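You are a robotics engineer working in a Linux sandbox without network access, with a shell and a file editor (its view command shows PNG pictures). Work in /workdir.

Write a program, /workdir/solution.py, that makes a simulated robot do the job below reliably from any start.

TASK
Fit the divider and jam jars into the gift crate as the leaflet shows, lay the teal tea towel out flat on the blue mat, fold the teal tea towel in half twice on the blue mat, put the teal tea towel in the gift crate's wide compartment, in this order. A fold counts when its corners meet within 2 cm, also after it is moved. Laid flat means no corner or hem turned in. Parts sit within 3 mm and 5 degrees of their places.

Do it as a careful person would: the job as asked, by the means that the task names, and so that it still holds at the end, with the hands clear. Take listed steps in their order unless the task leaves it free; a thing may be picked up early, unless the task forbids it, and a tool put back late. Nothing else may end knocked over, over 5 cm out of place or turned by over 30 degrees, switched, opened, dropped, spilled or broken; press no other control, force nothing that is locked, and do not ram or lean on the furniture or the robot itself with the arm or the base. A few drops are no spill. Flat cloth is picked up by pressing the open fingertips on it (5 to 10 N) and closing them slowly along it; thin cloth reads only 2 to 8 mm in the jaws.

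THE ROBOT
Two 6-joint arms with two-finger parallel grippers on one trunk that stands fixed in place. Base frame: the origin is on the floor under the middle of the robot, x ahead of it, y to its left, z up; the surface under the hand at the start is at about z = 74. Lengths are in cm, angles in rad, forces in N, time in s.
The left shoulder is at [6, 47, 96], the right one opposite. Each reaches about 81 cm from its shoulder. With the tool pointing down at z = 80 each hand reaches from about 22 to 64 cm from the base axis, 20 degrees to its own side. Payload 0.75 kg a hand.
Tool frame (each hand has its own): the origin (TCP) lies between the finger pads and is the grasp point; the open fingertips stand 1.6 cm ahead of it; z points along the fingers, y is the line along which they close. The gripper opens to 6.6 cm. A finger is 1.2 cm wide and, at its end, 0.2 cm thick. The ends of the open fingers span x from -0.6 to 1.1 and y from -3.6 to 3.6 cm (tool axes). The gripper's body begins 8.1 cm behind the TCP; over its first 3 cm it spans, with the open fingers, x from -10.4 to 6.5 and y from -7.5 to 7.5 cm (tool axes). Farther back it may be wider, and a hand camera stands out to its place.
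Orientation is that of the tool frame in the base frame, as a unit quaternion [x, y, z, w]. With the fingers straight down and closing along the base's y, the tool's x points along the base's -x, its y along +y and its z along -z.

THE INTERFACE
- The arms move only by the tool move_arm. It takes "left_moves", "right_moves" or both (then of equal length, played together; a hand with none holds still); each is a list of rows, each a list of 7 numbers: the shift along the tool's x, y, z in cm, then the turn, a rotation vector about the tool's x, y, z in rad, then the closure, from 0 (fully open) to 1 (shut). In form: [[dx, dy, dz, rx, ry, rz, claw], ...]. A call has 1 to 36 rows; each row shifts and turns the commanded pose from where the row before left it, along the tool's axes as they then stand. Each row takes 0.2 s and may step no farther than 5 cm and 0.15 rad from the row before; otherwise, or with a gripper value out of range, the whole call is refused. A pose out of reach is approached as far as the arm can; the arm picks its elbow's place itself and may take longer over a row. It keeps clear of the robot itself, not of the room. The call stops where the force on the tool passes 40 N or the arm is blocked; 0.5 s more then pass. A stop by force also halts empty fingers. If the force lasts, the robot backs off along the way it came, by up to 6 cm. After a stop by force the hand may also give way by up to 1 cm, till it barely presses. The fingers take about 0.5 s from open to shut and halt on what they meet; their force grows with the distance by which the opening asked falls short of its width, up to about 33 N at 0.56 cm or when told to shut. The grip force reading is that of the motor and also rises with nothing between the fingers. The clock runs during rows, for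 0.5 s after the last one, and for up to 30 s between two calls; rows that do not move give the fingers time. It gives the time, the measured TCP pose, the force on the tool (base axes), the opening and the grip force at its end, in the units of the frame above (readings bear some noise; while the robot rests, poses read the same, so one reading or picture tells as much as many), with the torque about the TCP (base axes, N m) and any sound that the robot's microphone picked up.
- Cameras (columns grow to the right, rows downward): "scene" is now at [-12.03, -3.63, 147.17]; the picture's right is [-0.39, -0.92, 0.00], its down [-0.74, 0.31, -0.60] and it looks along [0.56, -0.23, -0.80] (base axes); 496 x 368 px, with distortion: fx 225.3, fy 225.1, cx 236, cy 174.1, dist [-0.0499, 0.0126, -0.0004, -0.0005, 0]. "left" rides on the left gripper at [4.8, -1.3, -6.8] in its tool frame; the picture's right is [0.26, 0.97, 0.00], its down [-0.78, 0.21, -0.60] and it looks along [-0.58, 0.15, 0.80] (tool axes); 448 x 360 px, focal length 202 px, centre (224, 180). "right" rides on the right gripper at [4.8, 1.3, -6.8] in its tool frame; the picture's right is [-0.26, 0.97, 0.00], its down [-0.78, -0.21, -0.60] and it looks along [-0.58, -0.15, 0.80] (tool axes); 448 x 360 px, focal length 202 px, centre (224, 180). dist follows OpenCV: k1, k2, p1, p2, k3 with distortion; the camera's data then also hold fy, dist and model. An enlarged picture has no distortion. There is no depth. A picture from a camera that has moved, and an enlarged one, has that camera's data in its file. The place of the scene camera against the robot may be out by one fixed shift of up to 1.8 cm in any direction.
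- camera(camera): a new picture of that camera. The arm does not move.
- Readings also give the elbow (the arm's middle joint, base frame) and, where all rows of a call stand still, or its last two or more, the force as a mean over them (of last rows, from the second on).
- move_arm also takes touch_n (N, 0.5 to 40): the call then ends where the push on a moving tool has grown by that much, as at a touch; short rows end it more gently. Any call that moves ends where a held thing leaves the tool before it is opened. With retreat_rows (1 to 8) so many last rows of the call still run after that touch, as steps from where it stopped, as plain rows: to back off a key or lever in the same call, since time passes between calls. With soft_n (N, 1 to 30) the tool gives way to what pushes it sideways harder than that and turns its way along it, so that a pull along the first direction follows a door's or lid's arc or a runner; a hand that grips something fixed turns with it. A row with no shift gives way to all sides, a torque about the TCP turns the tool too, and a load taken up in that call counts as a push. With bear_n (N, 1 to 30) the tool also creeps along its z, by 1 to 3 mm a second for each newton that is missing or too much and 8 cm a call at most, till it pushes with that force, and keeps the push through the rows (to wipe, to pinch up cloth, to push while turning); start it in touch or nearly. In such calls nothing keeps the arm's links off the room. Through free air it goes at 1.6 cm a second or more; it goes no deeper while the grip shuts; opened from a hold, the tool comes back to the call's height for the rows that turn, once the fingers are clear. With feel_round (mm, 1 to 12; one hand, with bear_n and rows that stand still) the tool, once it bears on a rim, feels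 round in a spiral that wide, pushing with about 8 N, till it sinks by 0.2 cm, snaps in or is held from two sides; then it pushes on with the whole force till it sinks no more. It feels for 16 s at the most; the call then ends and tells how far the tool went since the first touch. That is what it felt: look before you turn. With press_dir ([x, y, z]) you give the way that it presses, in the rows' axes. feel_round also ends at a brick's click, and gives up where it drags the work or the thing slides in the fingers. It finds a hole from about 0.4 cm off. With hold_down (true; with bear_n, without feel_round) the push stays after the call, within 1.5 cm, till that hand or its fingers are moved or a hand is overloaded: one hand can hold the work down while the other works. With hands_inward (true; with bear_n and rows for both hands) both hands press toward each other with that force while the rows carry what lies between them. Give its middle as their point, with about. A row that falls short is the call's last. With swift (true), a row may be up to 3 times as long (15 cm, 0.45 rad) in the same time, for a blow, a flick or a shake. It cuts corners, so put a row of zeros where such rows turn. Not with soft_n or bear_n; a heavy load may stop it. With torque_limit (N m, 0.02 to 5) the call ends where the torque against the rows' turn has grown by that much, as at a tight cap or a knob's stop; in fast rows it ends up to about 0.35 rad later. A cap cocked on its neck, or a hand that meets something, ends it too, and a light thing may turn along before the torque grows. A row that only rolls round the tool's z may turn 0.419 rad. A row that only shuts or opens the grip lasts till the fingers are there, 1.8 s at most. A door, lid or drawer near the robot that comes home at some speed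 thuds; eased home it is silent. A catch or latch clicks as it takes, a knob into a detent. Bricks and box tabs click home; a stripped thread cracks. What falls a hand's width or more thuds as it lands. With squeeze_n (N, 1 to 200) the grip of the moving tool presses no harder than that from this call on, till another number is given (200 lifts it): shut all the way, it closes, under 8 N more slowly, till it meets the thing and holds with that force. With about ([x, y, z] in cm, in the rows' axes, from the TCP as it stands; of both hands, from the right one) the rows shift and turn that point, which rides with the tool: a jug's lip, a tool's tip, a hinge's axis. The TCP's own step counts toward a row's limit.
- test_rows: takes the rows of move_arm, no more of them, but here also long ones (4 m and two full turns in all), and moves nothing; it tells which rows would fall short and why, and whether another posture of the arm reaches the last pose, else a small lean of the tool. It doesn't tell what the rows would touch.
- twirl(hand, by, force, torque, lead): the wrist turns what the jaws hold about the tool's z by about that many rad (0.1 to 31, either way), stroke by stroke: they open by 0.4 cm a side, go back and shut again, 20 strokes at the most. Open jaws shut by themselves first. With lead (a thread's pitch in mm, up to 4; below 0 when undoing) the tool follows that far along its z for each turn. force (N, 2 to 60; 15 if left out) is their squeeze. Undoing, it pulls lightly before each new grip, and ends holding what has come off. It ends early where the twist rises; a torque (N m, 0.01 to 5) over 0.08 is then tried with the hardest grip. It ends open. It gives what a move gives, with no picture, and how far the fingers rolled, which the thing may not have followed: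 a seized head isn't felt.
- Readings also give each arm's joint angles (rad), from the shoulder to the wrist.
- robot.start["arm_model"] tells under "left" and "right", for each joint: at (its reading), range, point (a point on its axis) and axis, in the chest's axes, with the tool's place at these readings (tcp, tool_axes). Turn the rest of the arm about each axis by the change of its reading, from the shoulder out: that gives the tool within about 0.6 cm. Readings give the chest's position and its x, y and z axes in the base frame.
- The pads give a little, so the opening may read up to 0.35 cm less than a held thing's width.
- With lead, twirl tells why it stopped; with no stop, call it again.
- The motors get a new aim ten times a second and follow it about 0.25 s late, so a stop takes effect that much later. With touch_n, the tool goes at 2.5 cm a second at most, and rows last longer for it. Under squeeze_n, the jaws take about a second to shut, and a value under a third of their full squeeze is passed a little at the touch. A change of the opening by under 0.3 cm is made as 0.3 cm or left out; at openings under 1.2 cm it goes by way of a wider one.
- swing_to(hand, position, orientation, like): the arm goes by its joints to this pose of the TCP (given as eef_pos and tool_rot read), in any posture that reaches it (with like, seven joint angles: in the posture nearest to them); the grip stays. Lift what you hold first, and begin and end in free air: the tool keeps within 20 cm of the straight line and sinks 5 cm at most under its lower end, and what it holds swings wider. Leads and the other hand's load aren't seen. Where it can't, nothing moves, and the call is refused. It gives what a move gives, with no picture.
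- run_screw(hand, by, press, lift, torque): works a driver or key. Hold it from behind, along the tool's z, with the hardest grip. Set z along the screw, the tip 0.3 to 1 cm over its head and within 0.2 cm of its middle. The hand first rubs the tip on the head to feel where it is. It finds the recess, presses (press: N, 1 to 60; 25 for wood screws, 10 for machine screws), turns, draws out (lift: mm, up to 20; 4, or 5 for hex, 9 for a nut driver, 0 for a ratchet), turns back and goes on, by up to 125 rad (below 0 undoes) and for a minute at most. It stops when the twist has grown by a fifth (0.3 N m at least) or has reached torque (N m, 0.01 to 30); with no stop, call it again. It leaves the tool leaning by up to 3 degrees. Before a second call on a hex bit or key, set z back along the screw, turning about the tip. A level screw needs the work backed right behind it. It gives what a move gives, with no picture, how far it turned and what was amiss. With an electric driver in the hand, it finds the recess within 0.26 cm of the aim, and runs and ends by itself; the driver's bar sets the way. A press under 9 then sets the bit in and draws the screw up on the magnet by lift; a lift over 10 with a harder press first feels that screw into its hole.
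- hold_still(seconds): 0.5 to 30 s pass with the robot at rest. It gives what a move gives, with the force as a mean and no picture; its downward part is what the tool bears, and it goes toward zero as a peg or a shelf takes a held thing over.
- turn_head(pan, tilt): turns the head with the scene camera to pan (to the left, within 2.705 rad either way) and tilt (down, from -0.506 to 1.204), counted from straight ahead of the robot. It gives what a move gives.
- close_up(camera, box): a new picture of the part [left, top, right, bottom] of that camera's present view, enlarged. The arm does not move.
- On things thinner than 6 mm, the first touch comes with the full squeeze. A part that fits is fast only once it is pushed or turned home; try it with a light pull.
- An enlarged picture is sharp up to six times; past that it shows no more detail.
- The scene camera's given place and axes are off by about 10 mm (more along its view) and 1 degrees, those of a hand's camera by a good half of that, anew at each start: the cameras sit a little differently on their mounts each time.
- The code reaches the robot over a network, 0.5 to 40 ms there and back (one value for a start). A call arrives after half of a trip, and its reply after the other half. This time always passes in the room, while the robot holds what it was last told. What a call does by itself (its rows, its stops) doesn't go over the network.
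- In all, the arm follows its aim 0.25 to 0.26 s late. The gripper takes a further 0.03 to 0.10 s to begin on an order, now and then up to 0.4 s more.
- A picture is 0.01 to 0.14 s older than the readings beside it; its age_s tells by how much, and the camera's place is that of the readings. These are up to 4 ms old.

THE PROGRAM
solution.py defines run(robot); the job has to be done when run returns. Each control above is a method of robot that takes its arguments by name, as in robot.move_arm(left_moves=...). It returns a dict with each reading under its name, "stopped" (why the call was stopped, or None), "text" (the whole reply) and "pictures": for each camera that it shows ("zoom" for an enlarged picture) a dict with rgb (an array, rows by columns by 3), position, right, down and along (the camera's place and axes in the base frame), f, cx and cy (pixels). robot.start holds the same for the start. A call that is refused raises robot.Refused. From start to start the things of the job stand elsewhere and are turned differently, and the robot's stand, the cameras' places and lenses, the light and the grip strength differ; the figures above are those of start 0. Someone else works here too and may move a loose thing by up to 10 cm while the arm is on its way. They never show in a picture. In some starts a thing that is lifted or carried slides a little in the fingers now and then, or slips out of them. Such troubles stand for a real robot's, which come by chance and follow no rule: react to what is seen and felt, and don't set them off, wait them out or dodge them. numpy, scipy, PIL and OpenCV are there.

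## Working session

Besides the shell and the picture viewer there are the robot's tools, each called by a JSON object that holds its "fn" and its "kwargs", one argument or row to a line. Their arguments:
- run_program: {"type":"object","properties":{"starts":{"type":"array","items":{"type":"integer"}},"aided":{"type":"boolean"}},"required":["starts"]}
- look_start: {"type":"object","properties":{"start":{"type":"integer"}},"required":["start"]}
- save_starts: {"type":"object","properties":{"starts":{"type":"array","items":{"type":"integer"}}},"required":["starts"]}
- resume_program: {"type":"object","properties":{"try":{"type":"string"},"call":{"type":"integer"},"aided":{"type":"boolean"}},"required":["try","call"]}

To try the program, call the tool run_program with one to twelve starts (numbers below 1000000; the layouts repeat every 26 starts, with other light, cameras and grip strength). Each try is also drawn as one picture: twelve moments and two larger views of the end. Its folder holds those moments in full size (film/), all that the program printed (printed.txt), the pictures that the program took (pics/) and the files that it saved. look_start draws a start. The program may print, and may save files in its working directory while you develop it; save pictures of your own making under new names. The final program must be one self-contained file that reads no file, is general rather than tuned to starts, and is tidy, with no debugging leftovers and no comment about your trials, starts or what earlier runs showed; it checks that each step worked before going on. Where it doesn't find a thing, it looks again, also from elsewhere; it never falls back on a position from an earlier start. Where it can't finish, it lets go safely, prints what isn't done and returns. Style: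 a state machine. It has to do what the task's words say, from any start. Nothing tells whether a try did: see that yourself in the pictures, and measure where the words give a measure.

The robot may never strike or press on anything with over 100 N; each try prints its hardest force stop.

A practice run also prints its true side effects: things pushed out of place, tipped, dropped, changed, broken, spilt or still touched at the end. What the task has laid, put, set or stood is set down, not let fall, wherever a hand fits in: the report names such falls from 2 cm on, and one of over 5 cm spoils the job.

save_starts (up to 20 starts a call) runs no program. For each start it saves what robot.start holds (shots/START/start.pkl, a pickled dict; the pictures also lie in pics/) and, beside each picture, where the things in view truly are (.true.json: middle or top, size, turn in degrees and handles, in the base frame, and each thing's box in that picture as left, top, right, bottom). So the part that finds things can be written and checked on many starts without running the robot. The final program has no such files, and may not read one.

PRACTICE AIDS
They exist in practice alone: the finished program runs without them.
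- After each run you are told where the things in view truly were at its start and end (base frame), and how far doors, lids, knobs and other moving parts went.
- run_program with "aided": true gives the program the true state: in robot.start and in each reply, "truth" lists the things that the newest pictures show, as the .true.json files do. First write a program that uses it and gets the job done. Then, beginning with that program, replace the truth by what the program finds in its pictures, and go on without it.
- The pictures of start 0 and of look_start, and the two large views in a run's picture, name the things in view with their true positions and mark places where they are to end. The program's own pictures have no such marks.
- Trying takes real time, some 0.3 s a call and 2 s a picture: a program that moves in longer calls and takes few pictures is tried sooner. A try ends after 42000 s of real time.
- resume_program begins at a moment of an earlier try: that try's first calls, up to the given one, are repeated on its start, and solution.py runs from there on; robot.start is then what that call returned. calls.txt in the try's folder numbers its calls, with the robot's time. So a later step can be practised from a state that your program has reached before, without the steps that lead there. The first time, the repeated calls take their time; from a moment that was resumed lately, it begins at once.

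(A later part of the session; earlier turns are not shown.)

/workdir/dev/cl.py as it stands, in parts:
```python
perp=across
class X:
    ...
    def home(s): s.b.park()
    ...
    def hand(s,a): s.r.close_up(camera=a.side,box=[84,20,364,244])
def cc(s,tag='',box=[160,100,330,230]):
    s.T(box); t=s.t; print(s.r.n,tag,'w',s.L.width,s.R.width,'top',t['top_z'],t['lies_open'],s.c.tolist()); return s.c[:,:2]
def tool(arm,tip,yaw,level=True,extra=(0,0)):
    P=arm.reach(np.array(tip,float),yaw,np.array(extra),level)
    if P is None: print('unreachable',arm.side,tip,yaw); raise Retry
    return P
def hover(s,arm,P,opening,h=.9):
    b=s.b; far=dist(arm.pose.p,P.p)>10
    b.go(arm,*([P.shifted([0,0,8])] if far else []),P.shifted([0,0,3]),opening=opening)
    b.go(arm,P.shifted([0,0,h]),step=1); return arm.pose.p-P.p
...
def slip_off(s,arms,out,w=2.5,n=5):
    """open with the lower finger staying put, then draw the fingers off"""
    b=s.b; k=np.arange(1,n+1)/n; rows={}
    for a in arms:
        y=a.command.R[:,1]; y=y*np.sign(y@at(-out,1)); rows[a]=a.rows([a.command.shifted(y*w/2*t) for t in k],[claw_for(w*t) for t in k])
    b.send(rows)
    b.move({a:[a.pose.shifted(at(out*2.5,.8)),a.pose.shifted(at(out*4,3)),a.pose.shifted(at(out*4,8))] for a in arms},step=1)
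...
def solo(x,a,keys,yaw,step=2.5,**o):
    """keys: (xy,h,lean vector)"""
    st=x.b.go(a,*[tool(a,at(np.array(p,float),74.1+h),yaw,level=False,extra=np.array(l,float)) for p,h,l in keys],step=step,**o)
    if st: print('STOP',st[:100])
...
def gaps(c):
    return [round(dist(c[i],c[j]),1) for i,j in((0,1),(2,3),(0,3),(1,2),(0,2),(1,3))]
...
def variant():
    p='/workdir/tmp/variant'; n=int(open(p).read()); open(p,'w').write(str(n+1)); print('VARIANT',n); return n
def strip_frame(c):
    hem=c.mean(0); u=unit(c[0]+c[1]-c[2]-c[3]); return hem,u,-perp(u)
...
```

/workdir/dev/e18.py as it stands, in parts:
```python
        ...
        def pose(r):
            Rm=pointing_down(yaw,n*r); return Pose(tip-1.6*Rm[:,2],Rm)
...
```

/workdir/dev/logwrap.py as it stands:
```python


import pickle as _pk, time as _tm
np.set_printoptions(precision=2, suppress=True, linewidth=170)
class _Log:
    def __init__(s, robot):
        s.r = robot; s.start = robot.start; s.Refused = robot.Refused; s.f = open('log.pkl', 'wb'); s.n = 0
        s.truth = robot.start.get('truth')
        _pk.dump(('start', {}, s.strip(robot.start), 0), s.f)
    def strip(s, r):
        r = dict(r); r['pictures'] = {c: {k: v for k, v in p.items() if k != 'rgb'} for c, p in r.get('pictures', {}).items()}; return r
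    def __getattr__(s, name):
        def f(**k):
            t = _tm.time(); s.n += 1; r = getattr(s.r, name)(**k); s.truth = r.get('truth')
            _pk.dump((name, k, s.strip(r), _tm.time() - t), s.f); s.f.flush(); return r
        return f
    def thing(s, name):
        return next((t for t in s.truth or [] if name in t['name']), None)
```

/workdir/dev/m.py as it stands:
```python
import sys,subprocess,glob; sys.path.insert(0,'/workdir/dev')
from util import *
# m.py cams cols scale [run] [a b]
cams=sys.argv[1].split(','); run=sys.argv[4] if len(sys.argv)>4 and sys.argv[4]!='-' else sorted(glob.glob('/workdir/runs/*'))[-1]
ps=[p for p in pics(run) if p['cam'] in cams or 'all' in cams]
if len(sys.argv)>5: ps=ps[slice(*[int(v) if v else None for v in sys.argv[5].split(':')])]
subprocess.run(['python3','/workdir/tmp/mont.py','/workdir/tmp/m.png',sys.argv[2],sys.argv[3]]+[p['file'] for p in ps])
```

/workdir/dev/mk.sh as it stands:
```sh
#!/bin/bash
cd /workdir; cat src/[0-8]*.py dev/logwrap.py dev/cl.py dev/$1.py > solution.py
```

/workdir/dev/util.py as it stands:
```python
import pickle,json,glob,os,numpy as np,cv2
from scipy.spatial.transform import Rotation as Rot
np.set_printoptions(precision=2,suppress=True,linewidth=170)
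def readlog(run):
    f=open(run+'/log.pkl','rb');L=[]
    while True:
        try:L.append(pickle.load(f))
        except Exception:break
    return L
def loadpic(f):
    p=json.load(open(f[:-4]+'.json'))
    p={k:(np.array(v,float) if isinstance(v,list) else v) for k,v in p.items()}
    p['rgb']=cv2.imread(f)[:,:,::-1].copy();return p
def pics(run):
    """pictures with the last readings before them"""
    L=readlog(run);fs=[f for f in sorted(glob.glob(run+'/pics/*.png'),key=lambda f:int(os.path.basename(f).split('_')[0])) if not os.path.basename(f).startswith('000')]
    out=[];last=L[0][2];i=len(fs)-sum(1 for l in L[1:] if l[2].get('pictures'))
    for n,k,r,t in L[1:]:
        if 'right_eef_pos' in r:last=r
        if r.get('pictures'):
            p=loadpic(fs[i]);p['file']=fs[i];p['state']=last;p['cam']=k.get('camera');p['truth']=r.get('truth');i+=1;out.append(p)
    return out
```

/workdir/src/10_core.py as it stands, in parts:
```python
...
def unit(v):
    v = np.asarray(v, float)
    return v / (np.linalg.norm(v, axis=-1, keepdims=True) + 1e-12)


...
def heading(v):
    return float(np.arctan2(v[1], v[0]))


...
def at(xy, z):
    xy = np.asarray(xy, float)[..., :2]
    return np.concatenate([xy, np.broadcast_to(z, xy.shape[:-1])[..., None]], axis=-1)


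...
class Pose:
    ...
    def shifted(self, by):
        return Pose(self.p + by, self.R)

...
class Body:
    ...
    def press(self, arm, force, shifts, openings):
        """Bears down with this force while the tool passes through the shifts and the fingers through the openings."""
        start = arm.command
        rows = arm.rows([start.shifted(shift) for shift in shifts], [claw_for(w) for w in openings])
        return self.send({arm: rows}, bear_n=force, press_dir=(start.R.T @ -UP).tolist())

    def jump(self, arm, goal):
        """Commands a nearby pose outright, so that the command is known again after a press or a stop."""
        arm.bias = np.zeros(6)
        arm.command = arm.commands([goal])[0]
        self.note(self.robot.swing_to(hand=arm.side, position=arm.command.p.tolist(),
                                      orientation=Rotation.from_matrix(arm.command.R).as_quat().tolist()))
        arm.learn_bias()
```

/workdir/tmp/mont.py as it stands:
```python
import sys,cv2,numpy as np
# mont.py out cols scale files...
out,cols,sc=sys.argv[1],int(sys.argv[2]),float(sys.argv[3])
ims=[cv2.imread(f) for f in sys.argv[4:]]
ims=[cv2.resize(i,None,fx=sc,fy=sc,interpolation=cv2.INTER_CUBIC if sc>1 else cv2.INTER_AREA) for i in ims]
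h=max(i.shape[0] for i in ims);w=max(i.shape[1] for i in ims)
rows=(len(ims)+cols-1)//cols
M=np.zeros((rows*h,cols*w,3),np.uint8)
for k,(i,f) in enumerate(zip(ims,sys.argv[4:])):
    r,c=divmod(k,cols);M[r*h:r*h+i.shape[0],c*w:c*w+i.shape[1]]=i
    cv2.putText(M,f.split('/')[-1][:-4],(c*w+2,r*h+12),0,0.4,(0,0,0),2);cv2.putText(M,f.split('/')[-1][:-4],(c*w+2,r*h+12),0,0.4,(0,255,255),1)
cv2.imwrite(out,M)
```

{"fn": "resume_program", "kwargs": {
  "try": "runs/056_start0",
  "call": 118,
  "aided": true
}}

```text
start 0: the program ran to its end; ended at 212 s after 11 calls; force stops 0; side effects: none; picture: runs/059_start0/film.png
truly, at the start (base frame, cm): crate divider middle [51.5, -46.5, 77.0], turned 170.0 degrees; strawberry jam jar middle [39.1, -49.0, 78.0], turned 170.0 degrees; quince jam jar middle [44.8, -54.3, 78.0], turned 170.0 degrees; gooseberry jam jar middle [40.6, -40.1, 78.0], turned 170.0 degrees; rhubarb jam jar middle [47.7, -37.0, 78.0], turned 170.0 degrees; blackberry jam jar middle [46.2, -45.6, 78.0], turned 170.0 degrees; teal tea towel middle [45.3, 19.8, 75.5], its own corners [[56.1, 5.2, 74.1], [66.2, 19.0, 74.1], [25.9, 18.1, 74.1], [34.6, 8.8, 74.1]], 37% lying open; blue mat top [45.0, -7.0, 74.0], turned -90.0 degrees; gift crate's wide compartment top [45.5, -45.5, 74.6], turned 170.0 degrees; gift crate middle [49.0, -46.1, 76.1], turned 170.0 degrees
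truly, at the end (base frame, cm): crate divider middle [51.5, -46.5, 77.0], turned 170.0 degrees; strawberry jam jar middle [39.1, -49.0, 78.0], turned 170.0 degrees; quince jam jar middle [44.8, -54.3, 78.0], turned 170.0 degrees; gooseberry jam jar middle [40.6, -40.1, 78.0], turned 170.0 degrees; rhubarb jam jar middle [47.7, -37.0, 78.0], turned 170.0 degrees; blackberry jam jar middle [46.2, -45.6, 78.0], turned 170.0 degrees; teal tea towel middle [38.7, -4.6, 74.4], its own corners [[45.6, 8.2, 74.1], [44.6, 8.1, 74.3], [43.0, 5.9, 74.1], [46.0, 5.7, 74.1]], 28% lying open; blue mat top [45.0, -7.0, 74.0], turned -90.0 degrees; gift crate's wide compartment top [45.5, -45.5, 74.6], turned 170.0 degrees; gift crate middle [49.0, -46.1, 76.1], turned 170.0 degrees
4 hang w 0.36 0.32 top 97.8 0.07 [[49.4, 10.2, 75.3], [48.9, 11.3, 76.9], [47.1, 7.4, 76.7], [49.5, 8.2, 75.9]]
6 down w 0.4 0.36 top 79.3 0.24 [[44.9, 8.1, 74.1], [43.7, 7.7, 74.3], [42.2, 5.5, 74.1], [45.2, 5.6, 74.1]]
[1.3, 3.0, 2.5, 2.7, 3.7, 2.6]
11 rel w 2.48 2.52 top 76.0 0.28 [[45.6, 8.2, 74.1], [44.6, 8.1, 74.3], [43.0, 5.9, 74.1], [46.0, 5.7, 74.1]]
[1.0, 3.0, 2.5, 2.7, 3.5, 2.8]
```

```bash
cd /workdir && python3 dev/m.py all 3 1.1
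```

```text
(no output)
```

View /workdir/tmp/m.png

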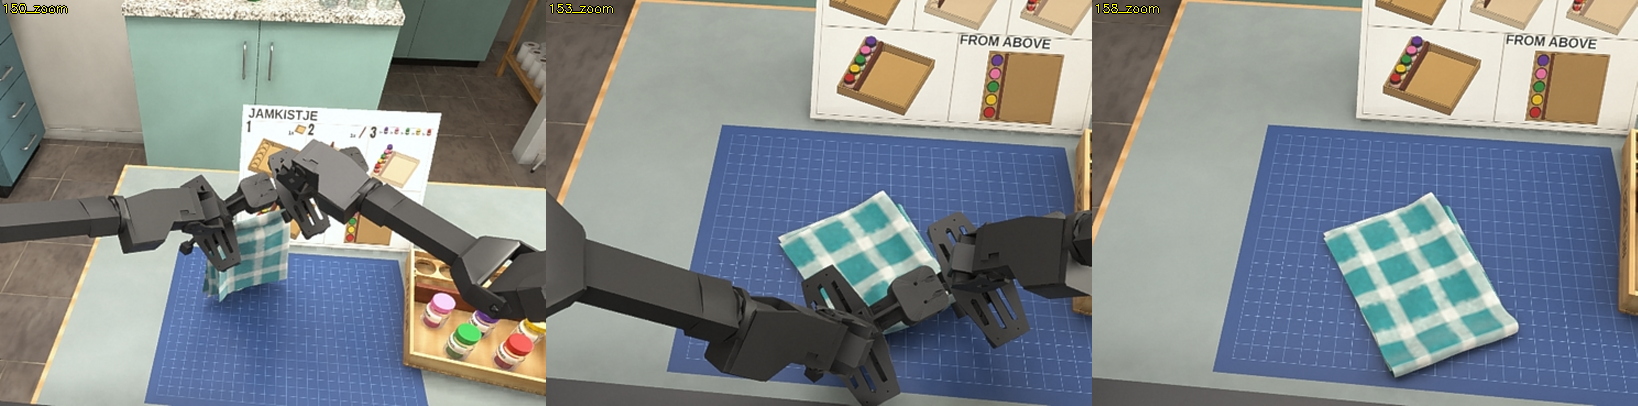

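```bash
cd /workdir && cat >> dev/cl.py <<'EOF'
def epinch(s,arm,E,d,yaw,w=5,deep=3,force=3,roll=.03,n=12,lift=1.5):
    """E: point on the edge, d: inward; the inner finger stays `deep` inside while the outer one sweeps in"""
    Q=tool(arm,at(E+d*deep,74.1),yaw,extra=d*roll); yo=Q.R[:,1]*np.sign(Q.R[:,1]@at(d,0))
    P=Q.shifted(at(-d*w,0)+yo*w/2); e=hover(s,arm,P,w)
    k=np.r_[np.zeros(7),np.arange(1,n+1)/n,1,1]
    st=s.b.press(arm,force,[at(Q.p-P.p,0)*t for t in k],w*(1-k)); e1=arm.pose.p-Q.p
    s.b.jump(arm,Q.shifted([0,0,lift])); print(' pinch',arm.side,arm.width,e,e1,st or '')
    return E+d*deep
def flip(x,kind,W=[150,20,370,220],yf=-22):
    b=x.b; L,R=b.arms; Z=(0,0)
    c=cc(x); hem,u,d=strip_frame(c); C=(c[2]+c[3])/2
    if kind=='diag': din=unit(u+d); G=epinch(x,R,C,din,heading(din)-np.pi/2,w=5,deep=3.5); off=(2.5,2.5)
    else: G=epinch(x,R,C+d*kind[0],u,heading(d),w=5,deep=kind[1]); off=(kind[1],kind[0])
    yaw=R.yaw; cc(x,'held'); x.hand(R)
    solo(x,R,[(G+u*1,8,Z),((G[0],yf),23,Z)],yaw,1.5); c=cc(x,'up',W)
    T=(c[0]+c[1])/2; F=np.array([G[0],yf]); u=unit(T+off[1]*d-F); d=-perp(u); T=T+off[1]*d-off[0]*u
    if kind=='diag': yaw=heading(unit(d-u))+np.pi/2
    solo(x,R,[(F+u*2,20,Z),((F+T)/2,13,-u*.15),(T-u*2,4,-u*.3),(T,1.2,-u*.3)],yaw,1.5); print(gaps(cc(x,'down'))); x.hand(R)
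    slip_off(x,(R,),u); x.home(); c=cc(x,'rel'); print(gaps(c)); return c
EOF
cat > dev/e38.py <<'EOF'
def run(robot):
    x=X(robot); V=variant(); flip(x,[(3.5,2.5),'diag'][V])
EOF
echo 0 > tmp/variant; bash dev/mk.sh e38
```

```text
(no output)
```

{"fn": "resume_program", "kwargs": {
  "try": "runs/056_start0",
  "call": 98,
  "aided": true
}}

```text
start 0: the program ran to its end; ended at 178 s after 18 calls; force stops 0; side effects: none; picture: runs/060_start0/film.png
truly, at the start (base frame, cm): crate divider middle [51.5, -46.5, 77.0], turned 170.0 degrees; strawberry jam jar middle [39.1, -49.0, 78.0], turned 170.0 degrees; quince jam jar middle [44.8, -54.3, 78.0], turned 170.0 degrees; gooseberry jam jar middle [40.6, -40.1, 78.0], turned 170.0 degrees; rhubarb jam jar middle [47.7, -37.0, 78.0], turned 170.0 degrees; blackberry jam jar middle [46.2, -45.6, 78.0], turned 170.0 degrees; teal tea towel middle [45.3, 19.8, 75.5], its own corners [[56.1, 5.2, 74.1], [66.2, 19.0, 74.1], [25.9, 18.1, 74.1], [34.6, 8.8, 74.1]], 37% lying open; blue mat top [45.0, -7.0, 74.0], turned -90.0 degrees; gift crate's wide compartment top [45.5, -45.5, 74.6], turned 170.0 degrees; gift crate middle [49.0, -46.1, 76.1], turned 170.0 degrees
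truly, at the end (base frame, cm): crate divider middle [51.5, -46.5, 77.0], turned 170.0 degrees; strawberry jam jar middle [39.1, -49.0, 78.0], turned 170.0 degrees; quince jam jar middle [44.8, -54.3, 78.0], turned 170.0 degrees; gooseberry jam jar middle [40.6, -40.1, 78.0], turned 170.0 degrees; rhubarb jam jar middle [47.7, -37.0, 78.0], turned 170.0 degrees; blackberry jam jar middle [46.2, -45.6, 78.0], turned 170.0 degrees; teal tea towel middle [35.7, -2.0, 74.6], its own corners [[30.8, 13.6, 74.1], [28.9, 10.6, 74.1], [30.5, 11.5, 74.4], [22.4, -14.7, 74.1]], 35% lying open; blue mat top [45.0, -7.0, 74.0], turned -90.0 degrees; gift crate's wide compartment top [45.5, -45.5, 74.6], turned 170.0 degrees; gift crate middle [49.0, -46.1, 76.1], turned 170.0 degrees
VARIANT 0
3  w 2.48 2.45 top 75.6 0.5 [[30.5, 18.1, 74.1], [30.5, 18.3, 74.4], [30.3, -26.8, 74.2], [30.5, -27.4, 74.1]]
 pinch right 0.18 [-0.03 -0.    0.9 ] [-0.21 -0.38  0.15] 
8 held w 2.48 0.18 top 77.1 0.51 [[30.4, 17.7, 74.1], [30.4, 17.9, 74.4], [30.4, -25.3, 77.1], [30.1, -27.1, 74.1]]
11 up w 2.48 0.18 top 98.7 0.41 [[30.8, 14.3, 74.1], [28.9, 11.3, 74.1], [30.4, -22.3, 98.7], [26.4, -30.4, 74.1]]
13 down w 2.48 0.18 top 77.9 0.35 [[30.8, 14.3, 74.1], [28.8, 11.3, 74.1], [29.8, 10.6, 76.2], [22.4, -14.7, 74.1]]
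[3.6, 26.4, 30.2, 1.2, 3.8, 26.8]
18 rel w 2.48 2.45 top 77.7 0.35 [[30.8, 13.6, 74.1], [28.9, 10.6, 74.1], [30.5, 11.5, 74.4], [22.4, -14.7, 74.1]]
[3.6, 27.4, 29.5, 1.8, 2.1, 26.1]
```

```bash
cd /workdir && python3 dev/m.py all 3 0.95 - 1:
```

```text
(no output)
```

View /workdir/tmp/m.png

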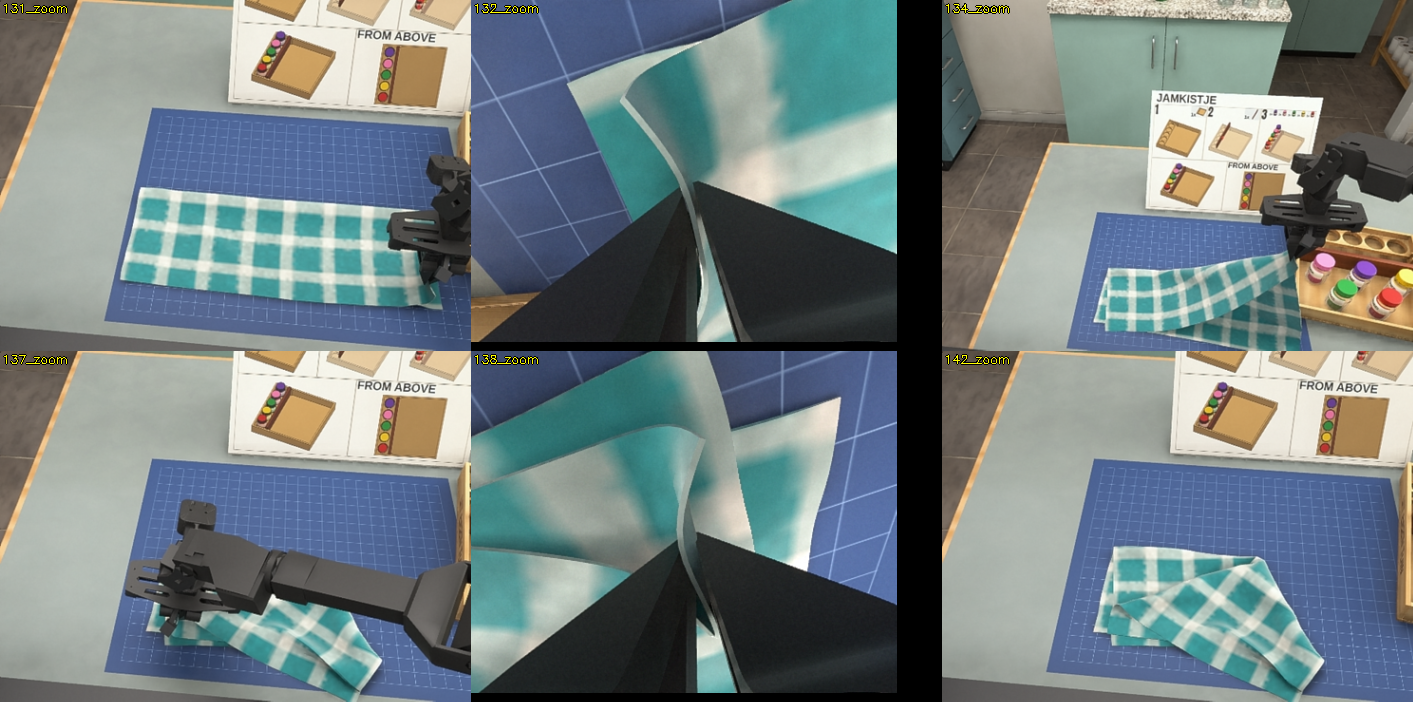

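```bash
cd /workdir && ls && cat src/10_core.py src/20_vision.py src/30_rig.py
```

```text
dev
pics
runs
shots
solution.py
src
start0
tmp
import re

import cv2
import numpy as np
from scipy import ndimage
from scipy.optimize import least_squares
from scipy.spatial.transform import Rotation

TABLE_Z = 74.0
UP = np.array([0.0, 0.0, 1.0])


class Retry(Exception):
    """A step did not work; the state machine decides what to try next."""


# ---------------------------------------------------------------- geometry

def unit(v):
    v = np.asarray(v, float)
    return v / (np.linalg.norm(v, axis=-1, keepdims=True) + 1e-12)


def dist(a, b):
    return float(np.linalg.norm(np.subtract(a, b)))


def wrap(angle):
    return (angle + np.pi) % (2 * np.pi) - np.pi


def heading(v):
    return float(np.arctan2(v[1], v[0]))


def along(angle):
    return np.array([np.cos(angle), np.sin(angle)])


def across(v):
    return np.array([-v[1], v[0]])


def at(xy, z):
    xy = np.asarray(xy, float)[..., :2]
    return np.concatenate([xy, np.broadcast_to(z, xy.shape[:-1])[..., None]], axis=-1)


def turn(rotvec):
    return Rotation.from_rotvec(rotvec).as_matrix()


def rotvec_of(matrix):
    return Rotation.from_matrix(matrix).as_rotvec()


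def rot_y(angle):
    c, s = np.cos(angle), np.sin(angle)
    return np.array([[c, 0, s], [0, 1, 0], [-s, 0, c]])


def rot_z(angle):
    c, s = np.cos(angle), np.sin(angle)
    return np.array([[c, -s, 0], [s, c, 0], [0, 0, 1]])


def pointing_down(yaw, lean=(0.0, 0.0)):
    """Tool axes with the hand camera facing `yaw`; the fingertips lean toward the vector `lean` by its length."""
    return turn([lean[1], -lean[0], 0.0]) @ rot_z(yaw) @ np.diag([-1.0, 1.0, -1.0])


class Pose:
    """A rigid frame: origin p and axes R (columns)."""

    def __init__(self, p=(0.0, 0.0, 0.0), R=np.eye(3)):
        self.p, self.R = np.array(p, float), np.array(R, float)

    def __matmul__(self, other):
        return Pose(self.p + self.R @ other.p, self.R @ other.R)

    def __call__(self, points):
        return np.asarray(points, float) @ self.R.T + self.p

    def inv(self):
        return Pose(-self.R.T @ self.p, self.R.T)

    def shifted(self, by):
        return Pose(self.p + by, self.R)

    def nudged(self, x):
        """This frame turned by x[:3] and shifted by x[3:], both in its own axes."""
        return self @ Pose(x[3:], turn(x[:3]))

    def offset_from(self, other):
        d = other.inv() @ self
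        return np.r_[rotvec_of(d.R), d.p]

    @property
    def yaw(self):
        return heading(self.R[:, 0])


# ---------------------------------------------------------------- arms

UPPER_ARM = np.array([5.955, 0.0, 30.0])
FOREARM, HAND_LENGTH = 30.0, 19.97
FINGERTIP = 1.5
FULL_OPENING = 6.6
JOINT_LOW = np.array([-2.9, -1.7, 0.50, -2.0, 0.15, -3.0])
JOINT_HIGH = np.array([2.9, 1.18, 3.0, 2.0, 2.14, 3.0])
JOINT_FRICTION = np.array([0.0025, 0.014, 0.0065, 0.0025, 0.0035, 0.0035])
JOINT_SAG = np.array([0.0, -0.020, -0.005, 0.0, 0.0, 0.0])
MAX_LEAN = 0.7
MAX_ROWS = 36


class Arm:
    """Kinematics and state of one arm. Its joints trail the command by their friction, which `rows` leads."""

    def __init__(self, side, start):
        self.side = side
        model = start["arm_model"][side]
        self.shoulder = np.add(start["chest position"], model["point"][1])
        mirror = np.sign(model["axis"][0][2])
        self.signs = np.array([mirror, 1, 1, mirror, 1, mirror])
        self.claw = 0.0
        self.offsets, self.base, self.mount = np.zeros(6), np.zeros(3), None
        self.read(start)
        self.goal = self.command = self.reading
        self.lead, self.bias = np.zeros(6), np.zeros(6)

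    def forward(self, q):
        upper = rot_z(q[0]) @ rot_y(q[1])
        fore = upper @ rot_y(q[2])
        R = fore @ rot_z(q[3]) @ rot_y(q[4]) @ rot_z(q[5])
        return Pose(self.shoulder + self.base + upper @ UPPER_ARM + FOREARM * fore[:, 2] + HAND_LENGTH * R[:, 2], R)

    def inverse(self, pose):
        w = pose.p - HAND_LENGTH * pose.R[:, 2] - self.shoulder - self.base
        upper, crank = np.linalg.norm(UPPER_ARM), np.arctan2(UPPER_ARM[0], UPPER_ARM[2])
        bend = np.arccos(np.clip((w @ w - upper ** 2 - FOREARM ** 2) / (2 * upper * FOREARM), -1, 1))
        lift = np.arctan2(np.hypot(w[0], w[1]), w[2]) - np.arctan2(FOREARM * np.sin(bend),
                                                                   upper + FOREARM * np.cos(bend))
        q = [heading(w), lift - crank, bend + crank]
        m = (rot_z(q[0]) @ rot_y(q[1] + q[2])).T @ pose.R
        return np.array(q + [np.arctan2(m[1, 2], m[0, 2]), np.arccos(np.clip(m[2, 2], -1, 1)),
                             np.arctan2(m[2, 1], -m[2, 0])])

    def margin(self, pose):
        """How far (rad) the nearest joint stays from its end at this pose; below zero it is out of reach."""
        q = self.inverse(pose) - self.offsets
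        return float(np.minimum(q - JOINT_LOW, JOINT_HIGH - q).min())

    def true_pose(self, q, reading):
        """Where the tool is at these motor readings, once the joints' offsets are allowed for."""
        return self.forward(q + self.offsets).shifted(reading.p - self.forward(q).p + self.base)

    def read(self, reply):
        self.q = np.delete(reply[self.side + "_joint angles"], 2) * self.signs
        self.reading = Pose(reply[self.side + "_eef_pos"], self.forward(self.q).R)
        self.pose = self.true_pose(self.q, self.reading)
        self.width = reply[self.side + "_width"]
        self.force = np.array(reply[self.side + "_ft_force"])

    @property
    def tip(self):
        return self.pose([0.0, 0.0, FINGERTIP])

    @property
    def yaw(self):
        return heading(-self.pose.R[:, 0])

    def reach(self, tip, yaw, lean=(0.0, 0.0), level=False):
        """The pose with the fingertips at `tip`, leaning outward as far as the reach needs (None if it is too far).

        With `level` it leans only about the closing line, so that both fingertips stay at one height."""
        way = unit(np.subtract(tip, self.shoulder)[:2])
        if level:
            way = along(yaw) * np.sign(along(yaw) @ way)
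        for more in np.arange(0.0, MAX_LEAN, 0.02):
            R = pointing_down(yaw, more * way + lean)
            pose = Pose(tip - FINGERTIP * R[:, 2], R)
            if self.margin(pose) > 0.03 and self.inverse(pose)[2] > np.interp(more, [0, 0.35, 0.6], [1.1, 1.0, 0.6]):
                return pose
        return None

    def learn_bias(self):
        """After a move through free air: what the tool missed its goal by is added to later commands."""
        self.bias += np.r_[rotvec_of(self.goal.R @ self.pose.R.T), self.goal.p - self.pose.p]

    def line(self, a, b, count):
        """Poses on the straight line from a to b, turning the way the joints would."""
        qa, qb = self.inverse(a), self.inverse(b)
        return [Pose(a.p + t * (b.p - a.p), self.forward(qa + t * (qb - qa)).R)
                for t in np.arange(1, count + 1) / count]

    def steps(self, a, b, step):
        spin = np.abs(self.inverse(b) - self.inverse(a))
        angle = max(np.linalg.norm(rotvec_of(a.R.T @ b.R)), spin[5] - spin[0])
        return max(1, int(np.ceil(max(dist(a.p, b.p) / step, angle / min(0.11, 0.06 * step)))))

    def commands(self, poses):
        """The commands under which the tool passes through these poses."""
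        commands, q = [], self.inverse(self.pose)
        for self.goal in poses:
            need = self.inverse(self.goal) - q
            self.lead = np.where(np.abs(need) > 0.0007, np.sign(need) * JOINT_FRICTION, self.lead)
            q = q + need
            there = self.forward(q - self.offsets + self.lead + JOINT_SAG)
            commands.append(Pose(there.p - self.base + self.bias[3:], turn(self.bias[:3]) @ there.R))
        return commands

    def rows(self, commands, claws):
        """Gives (row, command after it) for each row that it takes to pass through these commands."""
        rows, here = [], self.command
        for there, claw in zip(commands, claws):
            x = there.offset_from(here)
            parts = int(max(np.linalg.norm(x[:3]) / 0.149, np.linalg.norm(x[3:]) / 4.95)) + 1
            for k in range(parts):
                row = [*turn(-x[:3] * k / parts) @ x[3:] / parts, *x[:3] / parts, claw]
                rows.append(([float(v) for v in row], here.nudged(x * (k + 1) / parts)))
            here = there
        return rows


def claw_for(opening):
    return float(np.clip(1 - opening / FULL_OPENING, 0, 1))


class Body:
    """The robot's two arms and head."""

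    def __init__(self, robot):
        self.robot = robot
        self.left, self.right = Arm("left", robot.start), Arm("right", robot.start)
        self.arms = (self.left, self.right)
        self.reply = robot.start

    def note(self, reply):
        self.reply = reply
        for arm in self.arms:
            arm.read(reply)
        return reply

    def send(self, rows, **options):
        """Plays {arm: rows}, going on where only a slip of the held thing ends a call; gives any other stop."""
        count = max(len(r) for r in rows.values())
        rows = {arm: r + [([0.0] * 6 + r[-1][0][6:], r[-1][1])] * (count - len(r)) for arm, r in rows.items()}
        done = 0
        while done < count:
            part = {arm: r[done:done + MAX_ROWS] for arm, r in rows.items()}
            stopped = self.note(self.robot.move_arm(**{arm.side + "_moves": [row for row, _ in r]
                                                       for arm, r in part.items()}, **options))["stopped"]
            row = re.search(r"row (\d+)", stopped or "")
            played = int(row.group(1)) if row else min(MAX_ROWS, count - done)
            for arm, r in part.items():
                before = r[played - 2][1] if played > 1 else arm.command
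                arm.claw, arm.command = r[played - 1][0][6], r[played - 1][1]
                if stopped:
                    way = unit(arm.command.p - before.p)
                    arm.command = arm.command.shifted(way * (way @ (arm.reading.p - arm.command.p)))
            if stopped and "left the tool" not in stopped:
                return stopped
            done += played
        return None

    def move(self, routes, step=3.5, opening=None, free=True, **options):
        """Takes each arm of {arm: [poses]} through its poses on straight lines, all in step."""
        paths = {arm: [] for arm in routes}
        last = {arm: arm.pose for arm in routes}
        for goals in zip(*routes.values()):
            count = max(arm.steps(last[arm], goal, step) for arm, goal in zip(routes, goals))
            for arm, goal in zip(routes, goals):
                paths[arm] += arm.line(last[arm], goal, count)
                last[arm] = goal
        stopped = self.send({arm: arm.rows(arm.commands(path),
                                           [arm.claw if opening is None else claw_for(opening)] * len(path))
                             for arm, path in paths.items()}, **options)
        if free and not stopped:
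            for arm in routes:
                arm.learn_bias()
        return stopped

    def go(self, arm, *poses, **options):
        return self.move({arm: poses}, **options)

    def grip(self, arms, opening, count=1, wait=0, **options):
        """Brings the fingers to this opening over `count` rows."""
        claws = {arm: [*np.linspace(arm.claw, claw_for(opening), count + 1)[1:], *[claw_for(opening)] * wait]
                 for arm in arms}
        return self.send({arm: arm.rows([arm.command] * len(c), c) for arm, c in claws.items()}, **options)

    def press(self, arm, force, shifts, openings):
        """Bears down with this force while the tool passes through the shifts and the fingers through the openings."""
        start = arm.command
        rows = arm.rows([start.shifted(shift) for shift in shifts], [claw_for(w) for w in openings])
        return self.send({arm: rows}, bear_n=force, press_dir=(start.R.T @ -UP).tolist())

    def jump(self, arm, goal):
        """Commands a nearby pose outright, so that the command is known again after a press or a stop."""
        arm.bias = np.zeros(6)
        arm.command = arm.commands([goal])[0]
        self.note(self.robot.swing_to(hand=arm.side, position=arm.command.p.tolist(),
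                                      orientation=Rotation.from_matrix(arm.command.R).as_quat().tolist()))
        arm.learn_bias()


# ---------------------------------------------------------------- pictures

class View:
    """A picture without distortion and the pose of the camera that took it (axes: right, down, along)."""

    def __init__(self, picture, pose=None):
        self.rgb = picture["rgb"].astype(np.float32)
        self.f, self.centre = picture["f"], np.array([picture["cx"], picture["cy"]], float)
        axes = np.array([picture["right"], picture["down"], picture["along"]], float).T
        self.given = Pose(picture["position"], Rotation.from_matrix(axes).as_matrix())
        self.pose = pose or self.given

    def project(self, points, pose=None):
        p = (pose or self.pose).inv()(points)
        return self.centre + self.f * p[..., :2] / np.maximum(p[..., 2:], 0.1)

    def rays(self, pixels):
        """Directions in the camera's own axes."""
        p = (np.asarray(pixels, float) - self.centre) / self.f
        return np.concatenate([p, np.ones_like(p[..., :1])], axis=-1)

    def onto(self, pixels, z=TABLE_Z, pose=None):
        """Where these pixels lie on the level plane at height z."""
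        pose = pose or self.pose
        d = self.rays(pixels) @ pose.R.T
        return pose.p[:2] + d[..., :2] * (z - pose.p[2]) / np.minimum(d[..., 2:], -0.02)

    def sample(self, image, pixels):
        pixels = np.asarray(pixels, np.float32)
        flat = pixels.reshape(-1, pixels.shape[-2] if pixels.ndim > 2 else 1, 2)
        values = cv2.remap(image, flat[..., 0], flat[..., 1], cv2.INTER_LINEAR)
        return values.reshape(pixels.shape[:-1] + image.shape[2:])

    def sees(self, pixels):
        return np.all((pixels >= 0) & (pixels <= np.array(self.rgb.shape[1::-1]) - 1), axis=-1)


def plan_points(centre, half, pitch):
    """The points of a raster that covers centre ± half; its first axis runs along x."""
    axes = [c + np.arange(-h, h + pitch / 2, pitch) for c, h in zip(centre, half)]
    return np.stack(np.meshgrid(*axes, indexing="ij"), axis=-1)


def disc(radius):
    return cv2.getStructuringElement(cv2.MORPH_ELLIPSE, (2 * int(radius) + 1,) * 2)


def opened(mask, radius):
    return cv2.morphologyEx(mask.astype(np.uint8), cv2.MORPH_OPEN, disc(radius)) > 0


def closed(mask, radius):
    return cv2.morphologyEx(mask.astype(np.uint8), cv2.MORPH_CLOSE, disc(radius)) > 0


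# ---------------------------------------------------------------- the mat, whose grid calibrates cameras and arms

MAT_HALF = np.array([21.0, 26.0])
GRID = 2.0


def is_blue(rgb):
    r, g, b = np.moveaxis(cv2.GaussianBlur(rgb, (0, 0), 1.5), -1, 0)
    return (b - g > 0.13 * b) & (b > 60) & (g > 0.98 * r)


def find_mat(views, near, span):
    """The mat's middle: the place where its outline holds the most blue and the least bare table."""
    pitch = 0.25
    points = plan_points(near, MAT_HALF + span, pitch)
    votes = np.zeros(points.shape[:2], np.float32)
    for view in views:
        pixels = view.project(at(points, TABLE_Z))
        top = view.sample(view.rgb, pixels)
        blue = is_blue(top) & view.sees(pixels)
        if blue.sum() > 100:
            pale = (np.ptp(top, axis=-1) < 0.25 * top.max(axis=-1)) & (top[..., 1] > np.median(top[blue, 1]))
            votes += blue.astype(np.float32) - opened(pale & ~blue, 1.5 / pitch)
    score = cv2.boxFilter(votes, -1, tuple((2 * MAT_HALF[::-1] / pitch + 1).astype(int)),
                          borderType=cv2.BORDER_CONSTANT)
    if score.max() < 0.15:
        return None
    score -= 0.0003 * np.linalg.norm(points - near, axis=-1)
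    return points[np.unravel_index(score.argmax(), score.shape)]


def grid_points(view, mat):
    """Pixels on the mat's lines, the axis (0 or 1) that each one fixes, and a pixel's size along that axis."""
    blue = ndimage.binary_erosion(closed(is_blue(view.rgb), 3), iterations=3)
    grey = view.rgb[..., 0] + view.rgb[..., 1]
    xx, xy, yy = (ndimage.gaussian_filter(grey, 1.1, order=o) for o in ((0, 2), (1, 1), (2, 0)))
    ridge = np.maximum(np.hypot((xx - yy) / 2, xy) - (xx + yy) / 2, 0) * blue
    line = blue & (ridge > np.percentile(ridge[blue], 85)) if blue.any() else blue
    angle = np.arctan2(*(cv2.GaussianBlur(t * ridge, (0, 0), 1.5)[line] for t in (-2 * xy, yy - xx))) / 2
    pixels, normal = np.argwhere(line)[:, ::-1].astype(float), along(angle).T
    points = view.onto(pixels)
    way = np.abs(unit(view.onto(pixels + across(normal.T).T) - points))
    axis = way.argmin(axis=1)
    size = np.abs(view.onto(pixels + normal) - points)[np.arange(len(axis)), axis]
    keep = (way.max(axis=1) > 0.92) & (size < 0.33) & np.all(np.abs(points - mat) < MAT_HALF + 1, axis=1)
    return pixels[keep][::2], axis[keep][::2], size[keep][::2]


def fit_grid(view, mat):
    """The camera's pose from the mat's lines, taken in the grid cell nearest to view.pose; None if they don't show."""
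    pixels, axis, size = grid_points(view, mat)
    if len(pixels) < 300:
        return None

    def off_line(pose, use):
        value = view.onto(pixels[use], pose=pose)[np.arange(use.sum()), axis[use]] - (mat + MAT_HALF)[axis[use]]
        return (value + GRID / 2) % GRID - GRID / 2

    points = view.onto(pixels)
    radius = max((np.linalg.norm(points - seed, axis=1) for seed in points[::20]), key=lambda r: (r < 4).sum())
    phase = [np.angle(np.exp(2j * np.pi / GRID * off_line(view.pose, (radius < 4) & (axis == k))).sum())
             for k in (0, 1)]
    start, x = view.pose.shifted(at(phase, 0) * -GRID / (2 * np.pi)), np.zeros(6)
    for reach in (4, 6, 9, 13, 19, 28, 70):
        use = radius < reach
        fit = least_squares(lambda x: np.r_[off_line(start.nudged(x), use) / np.hypot(size[use], 0.03),
                                            x[:3] / 0.02, x[3:] / 0.5], x, loss="cauchy", f_scale=1.5, max_nfev=12)
        x = fit.x
    if np.mean(np.abs(fit.fun) < 1.2) < 0.7:
        return None
    pose = start.nudged(x)
    return pose.shifted(at(GRID * np.round((view.pose.p - pose.p) / GRID), 0))


def fit_arm(arm, given_mount, shots):
    """Sets the arm's joint offsets, base shift and camera mount from (joints, reading, camera pose) of some views."""
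    spread = np.repeat([0.006, 0.04, 2.0, 0.008, 0.5], 3)

    def misfit(x):
        arm.offsets, arm.base, arm.mount = x[:6], x[6:9], given_mount.nudged(x[9:])
        errors = [seen.offset_from(arm.true_pose(q, reading) @ arm.mount) for q, reading, seen in shots]
        return np.r_[(np.array(errors) / np.repeat([0.002, 0.05], 3)).ravel(), x / spread]

    spread[0], spread[8] = 0.025, 0.15
    return np.median(np.abs(misfit(least_squares(misfit, np.zeros(15), loss="soft_l1", x_scale=spread).x)))


# ---------------------------------------------------------------- the robot with its cameras

class Rig(Body):
    """The robot in a frame that is tied to the mat; the head stays still once the mat is found."""

    def __init__(self, robot):
        super().__init__(robot)
        self.mat = self.scene = None

    def park(self, *arms, opening=None):
        routes = {}
        for arm in arms or self.arms:
            rest = Pose([32.0, 42.0 * np.sign(arm.shoulder[1]), TABLE_Z + 30], pointing_down(0.0))
            routes[arm] = [arm.reach(at(arm.tip, max(arm.tip[2], TABLE_Z + 14)), arm.yaw) or arm.pose, rest]
        self.move(routes, opening=opening)

    def look(self, arm):
        picture = self.robot.camera(camera=arm.side)["pictures"][arm.side]
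        return View(picture, arm.mount and arm.pose @ arm.mount)

    def survey(self, centre, half, z=(TABLE_Z, TABLE_Z)):
        """An enlarged scene picture of the box over centre ± half."""
        corners = np.array([at(np.add(centre, np.multiply(half, s)), h)
                            for s in ((-1, -1), (-1, 1), (1, 1), (1, -1)) for h in z])
        pixels = self.scene.project(corners)
        middle, size = (pixels.max(axis=0) + pixels.min(axis=0)) / 2, np.array(self.scene.rgb.shape[1::-1])
        half_box = size * min(0.5, (np.ptp(pixels, axis=0) / size).max() / 2)
        middle = np.clip(middle, half_box, size - half_box)
        box = [int(v) for v in (*middle - half_box, *middle + half_box)]
        return View(self.robot.close_up(camera="scene", box=box)["pictures"]["zoom"], self.scene.pose)

    def aim_head(self, pan):
        """Turns the head to the table, finds the mat and calibrates the scene camera on it."""
        self.note(self.robot.turn_head(pan=pan, tilt=0.9))
        self.scene = View(self.robot.camera(camera="scene")["pictures"]["scene"])
        mat = find_mat([self.scene], (45.0, 0.0), 30.0)
        view = None if mat is None else self.survey(mat, MAT_HALF + 3)
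        pose = view and fit_grid(view, mat)
        if pose is None:
            raise Retry("the mat is not in view")
        view.pose = pose
        self.mat = mat + GRID * np.round((find_mat([view], mat, 6.0) - mat) / GRID)
        self.scene.pose = pose

    def calibrate(self, arm):
        """Finds the arm's joint offsets and its camera's mount from views of the mat in several postures."""
        side = np.sign(arm.shoulder[1])
        spots = [(-20, 4, 28, 0.8, 0.0), (-8, 2, 20, 0.0, 0.0), (-2, 0, 14, 0.7, 0.0), (4, 0, 10, 1.5, 0.15), (6, 2, 12, 0.6, -0.2),
                 (-10, -4, 9, -0.3, 0.2), (-6, -4, 14, -1.1, 0.0), (-2, 0, 10, -1.9, -0.15)]
        shots, views = [], []
        for x, y, height, roll, lean in spots:
            xy = self.mat + [x, y - (10 if side < 0 else 0)]
            way = unit(xy - arm.shoulder[:2])
            xy = arm.shoulder[:2] + way * min(dist(xy, arm.shoulder[:2]), 63.0)
            self.go(arm, arm.reach(at(xy, TABLE_Z + height), heading(way) + side * roll, lean * across(way)),
                    opening=FULL_OPENING)
            view = self.look(arm)
            view.pose = fit_grid(view, self.mat)
            if view.pose:
                views.append(view)
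                shots.append((arm.q, arm.reading, view.pose))
                misfit = fit_arm(arm, arm.reading.inv() @ view.given, shots)
                self.note(self.reply)
        mat = find_mat(views, self.mat, 5.0) if len(shots) >= 4 and misfit < 1.5 else None
        if mat is None:
            raise Retry(f"the {arm.side} hand could not be calibrated")
        arm.base = arm.base + at(GRID * np.round((self.mat - mat) / GRID), 0)
        self.note(self.reply)
        print('cal', arm.side, len(shots), misfit, np.degrees(arm.offsets), arm.base, self.mat - mat)  # DBG
```

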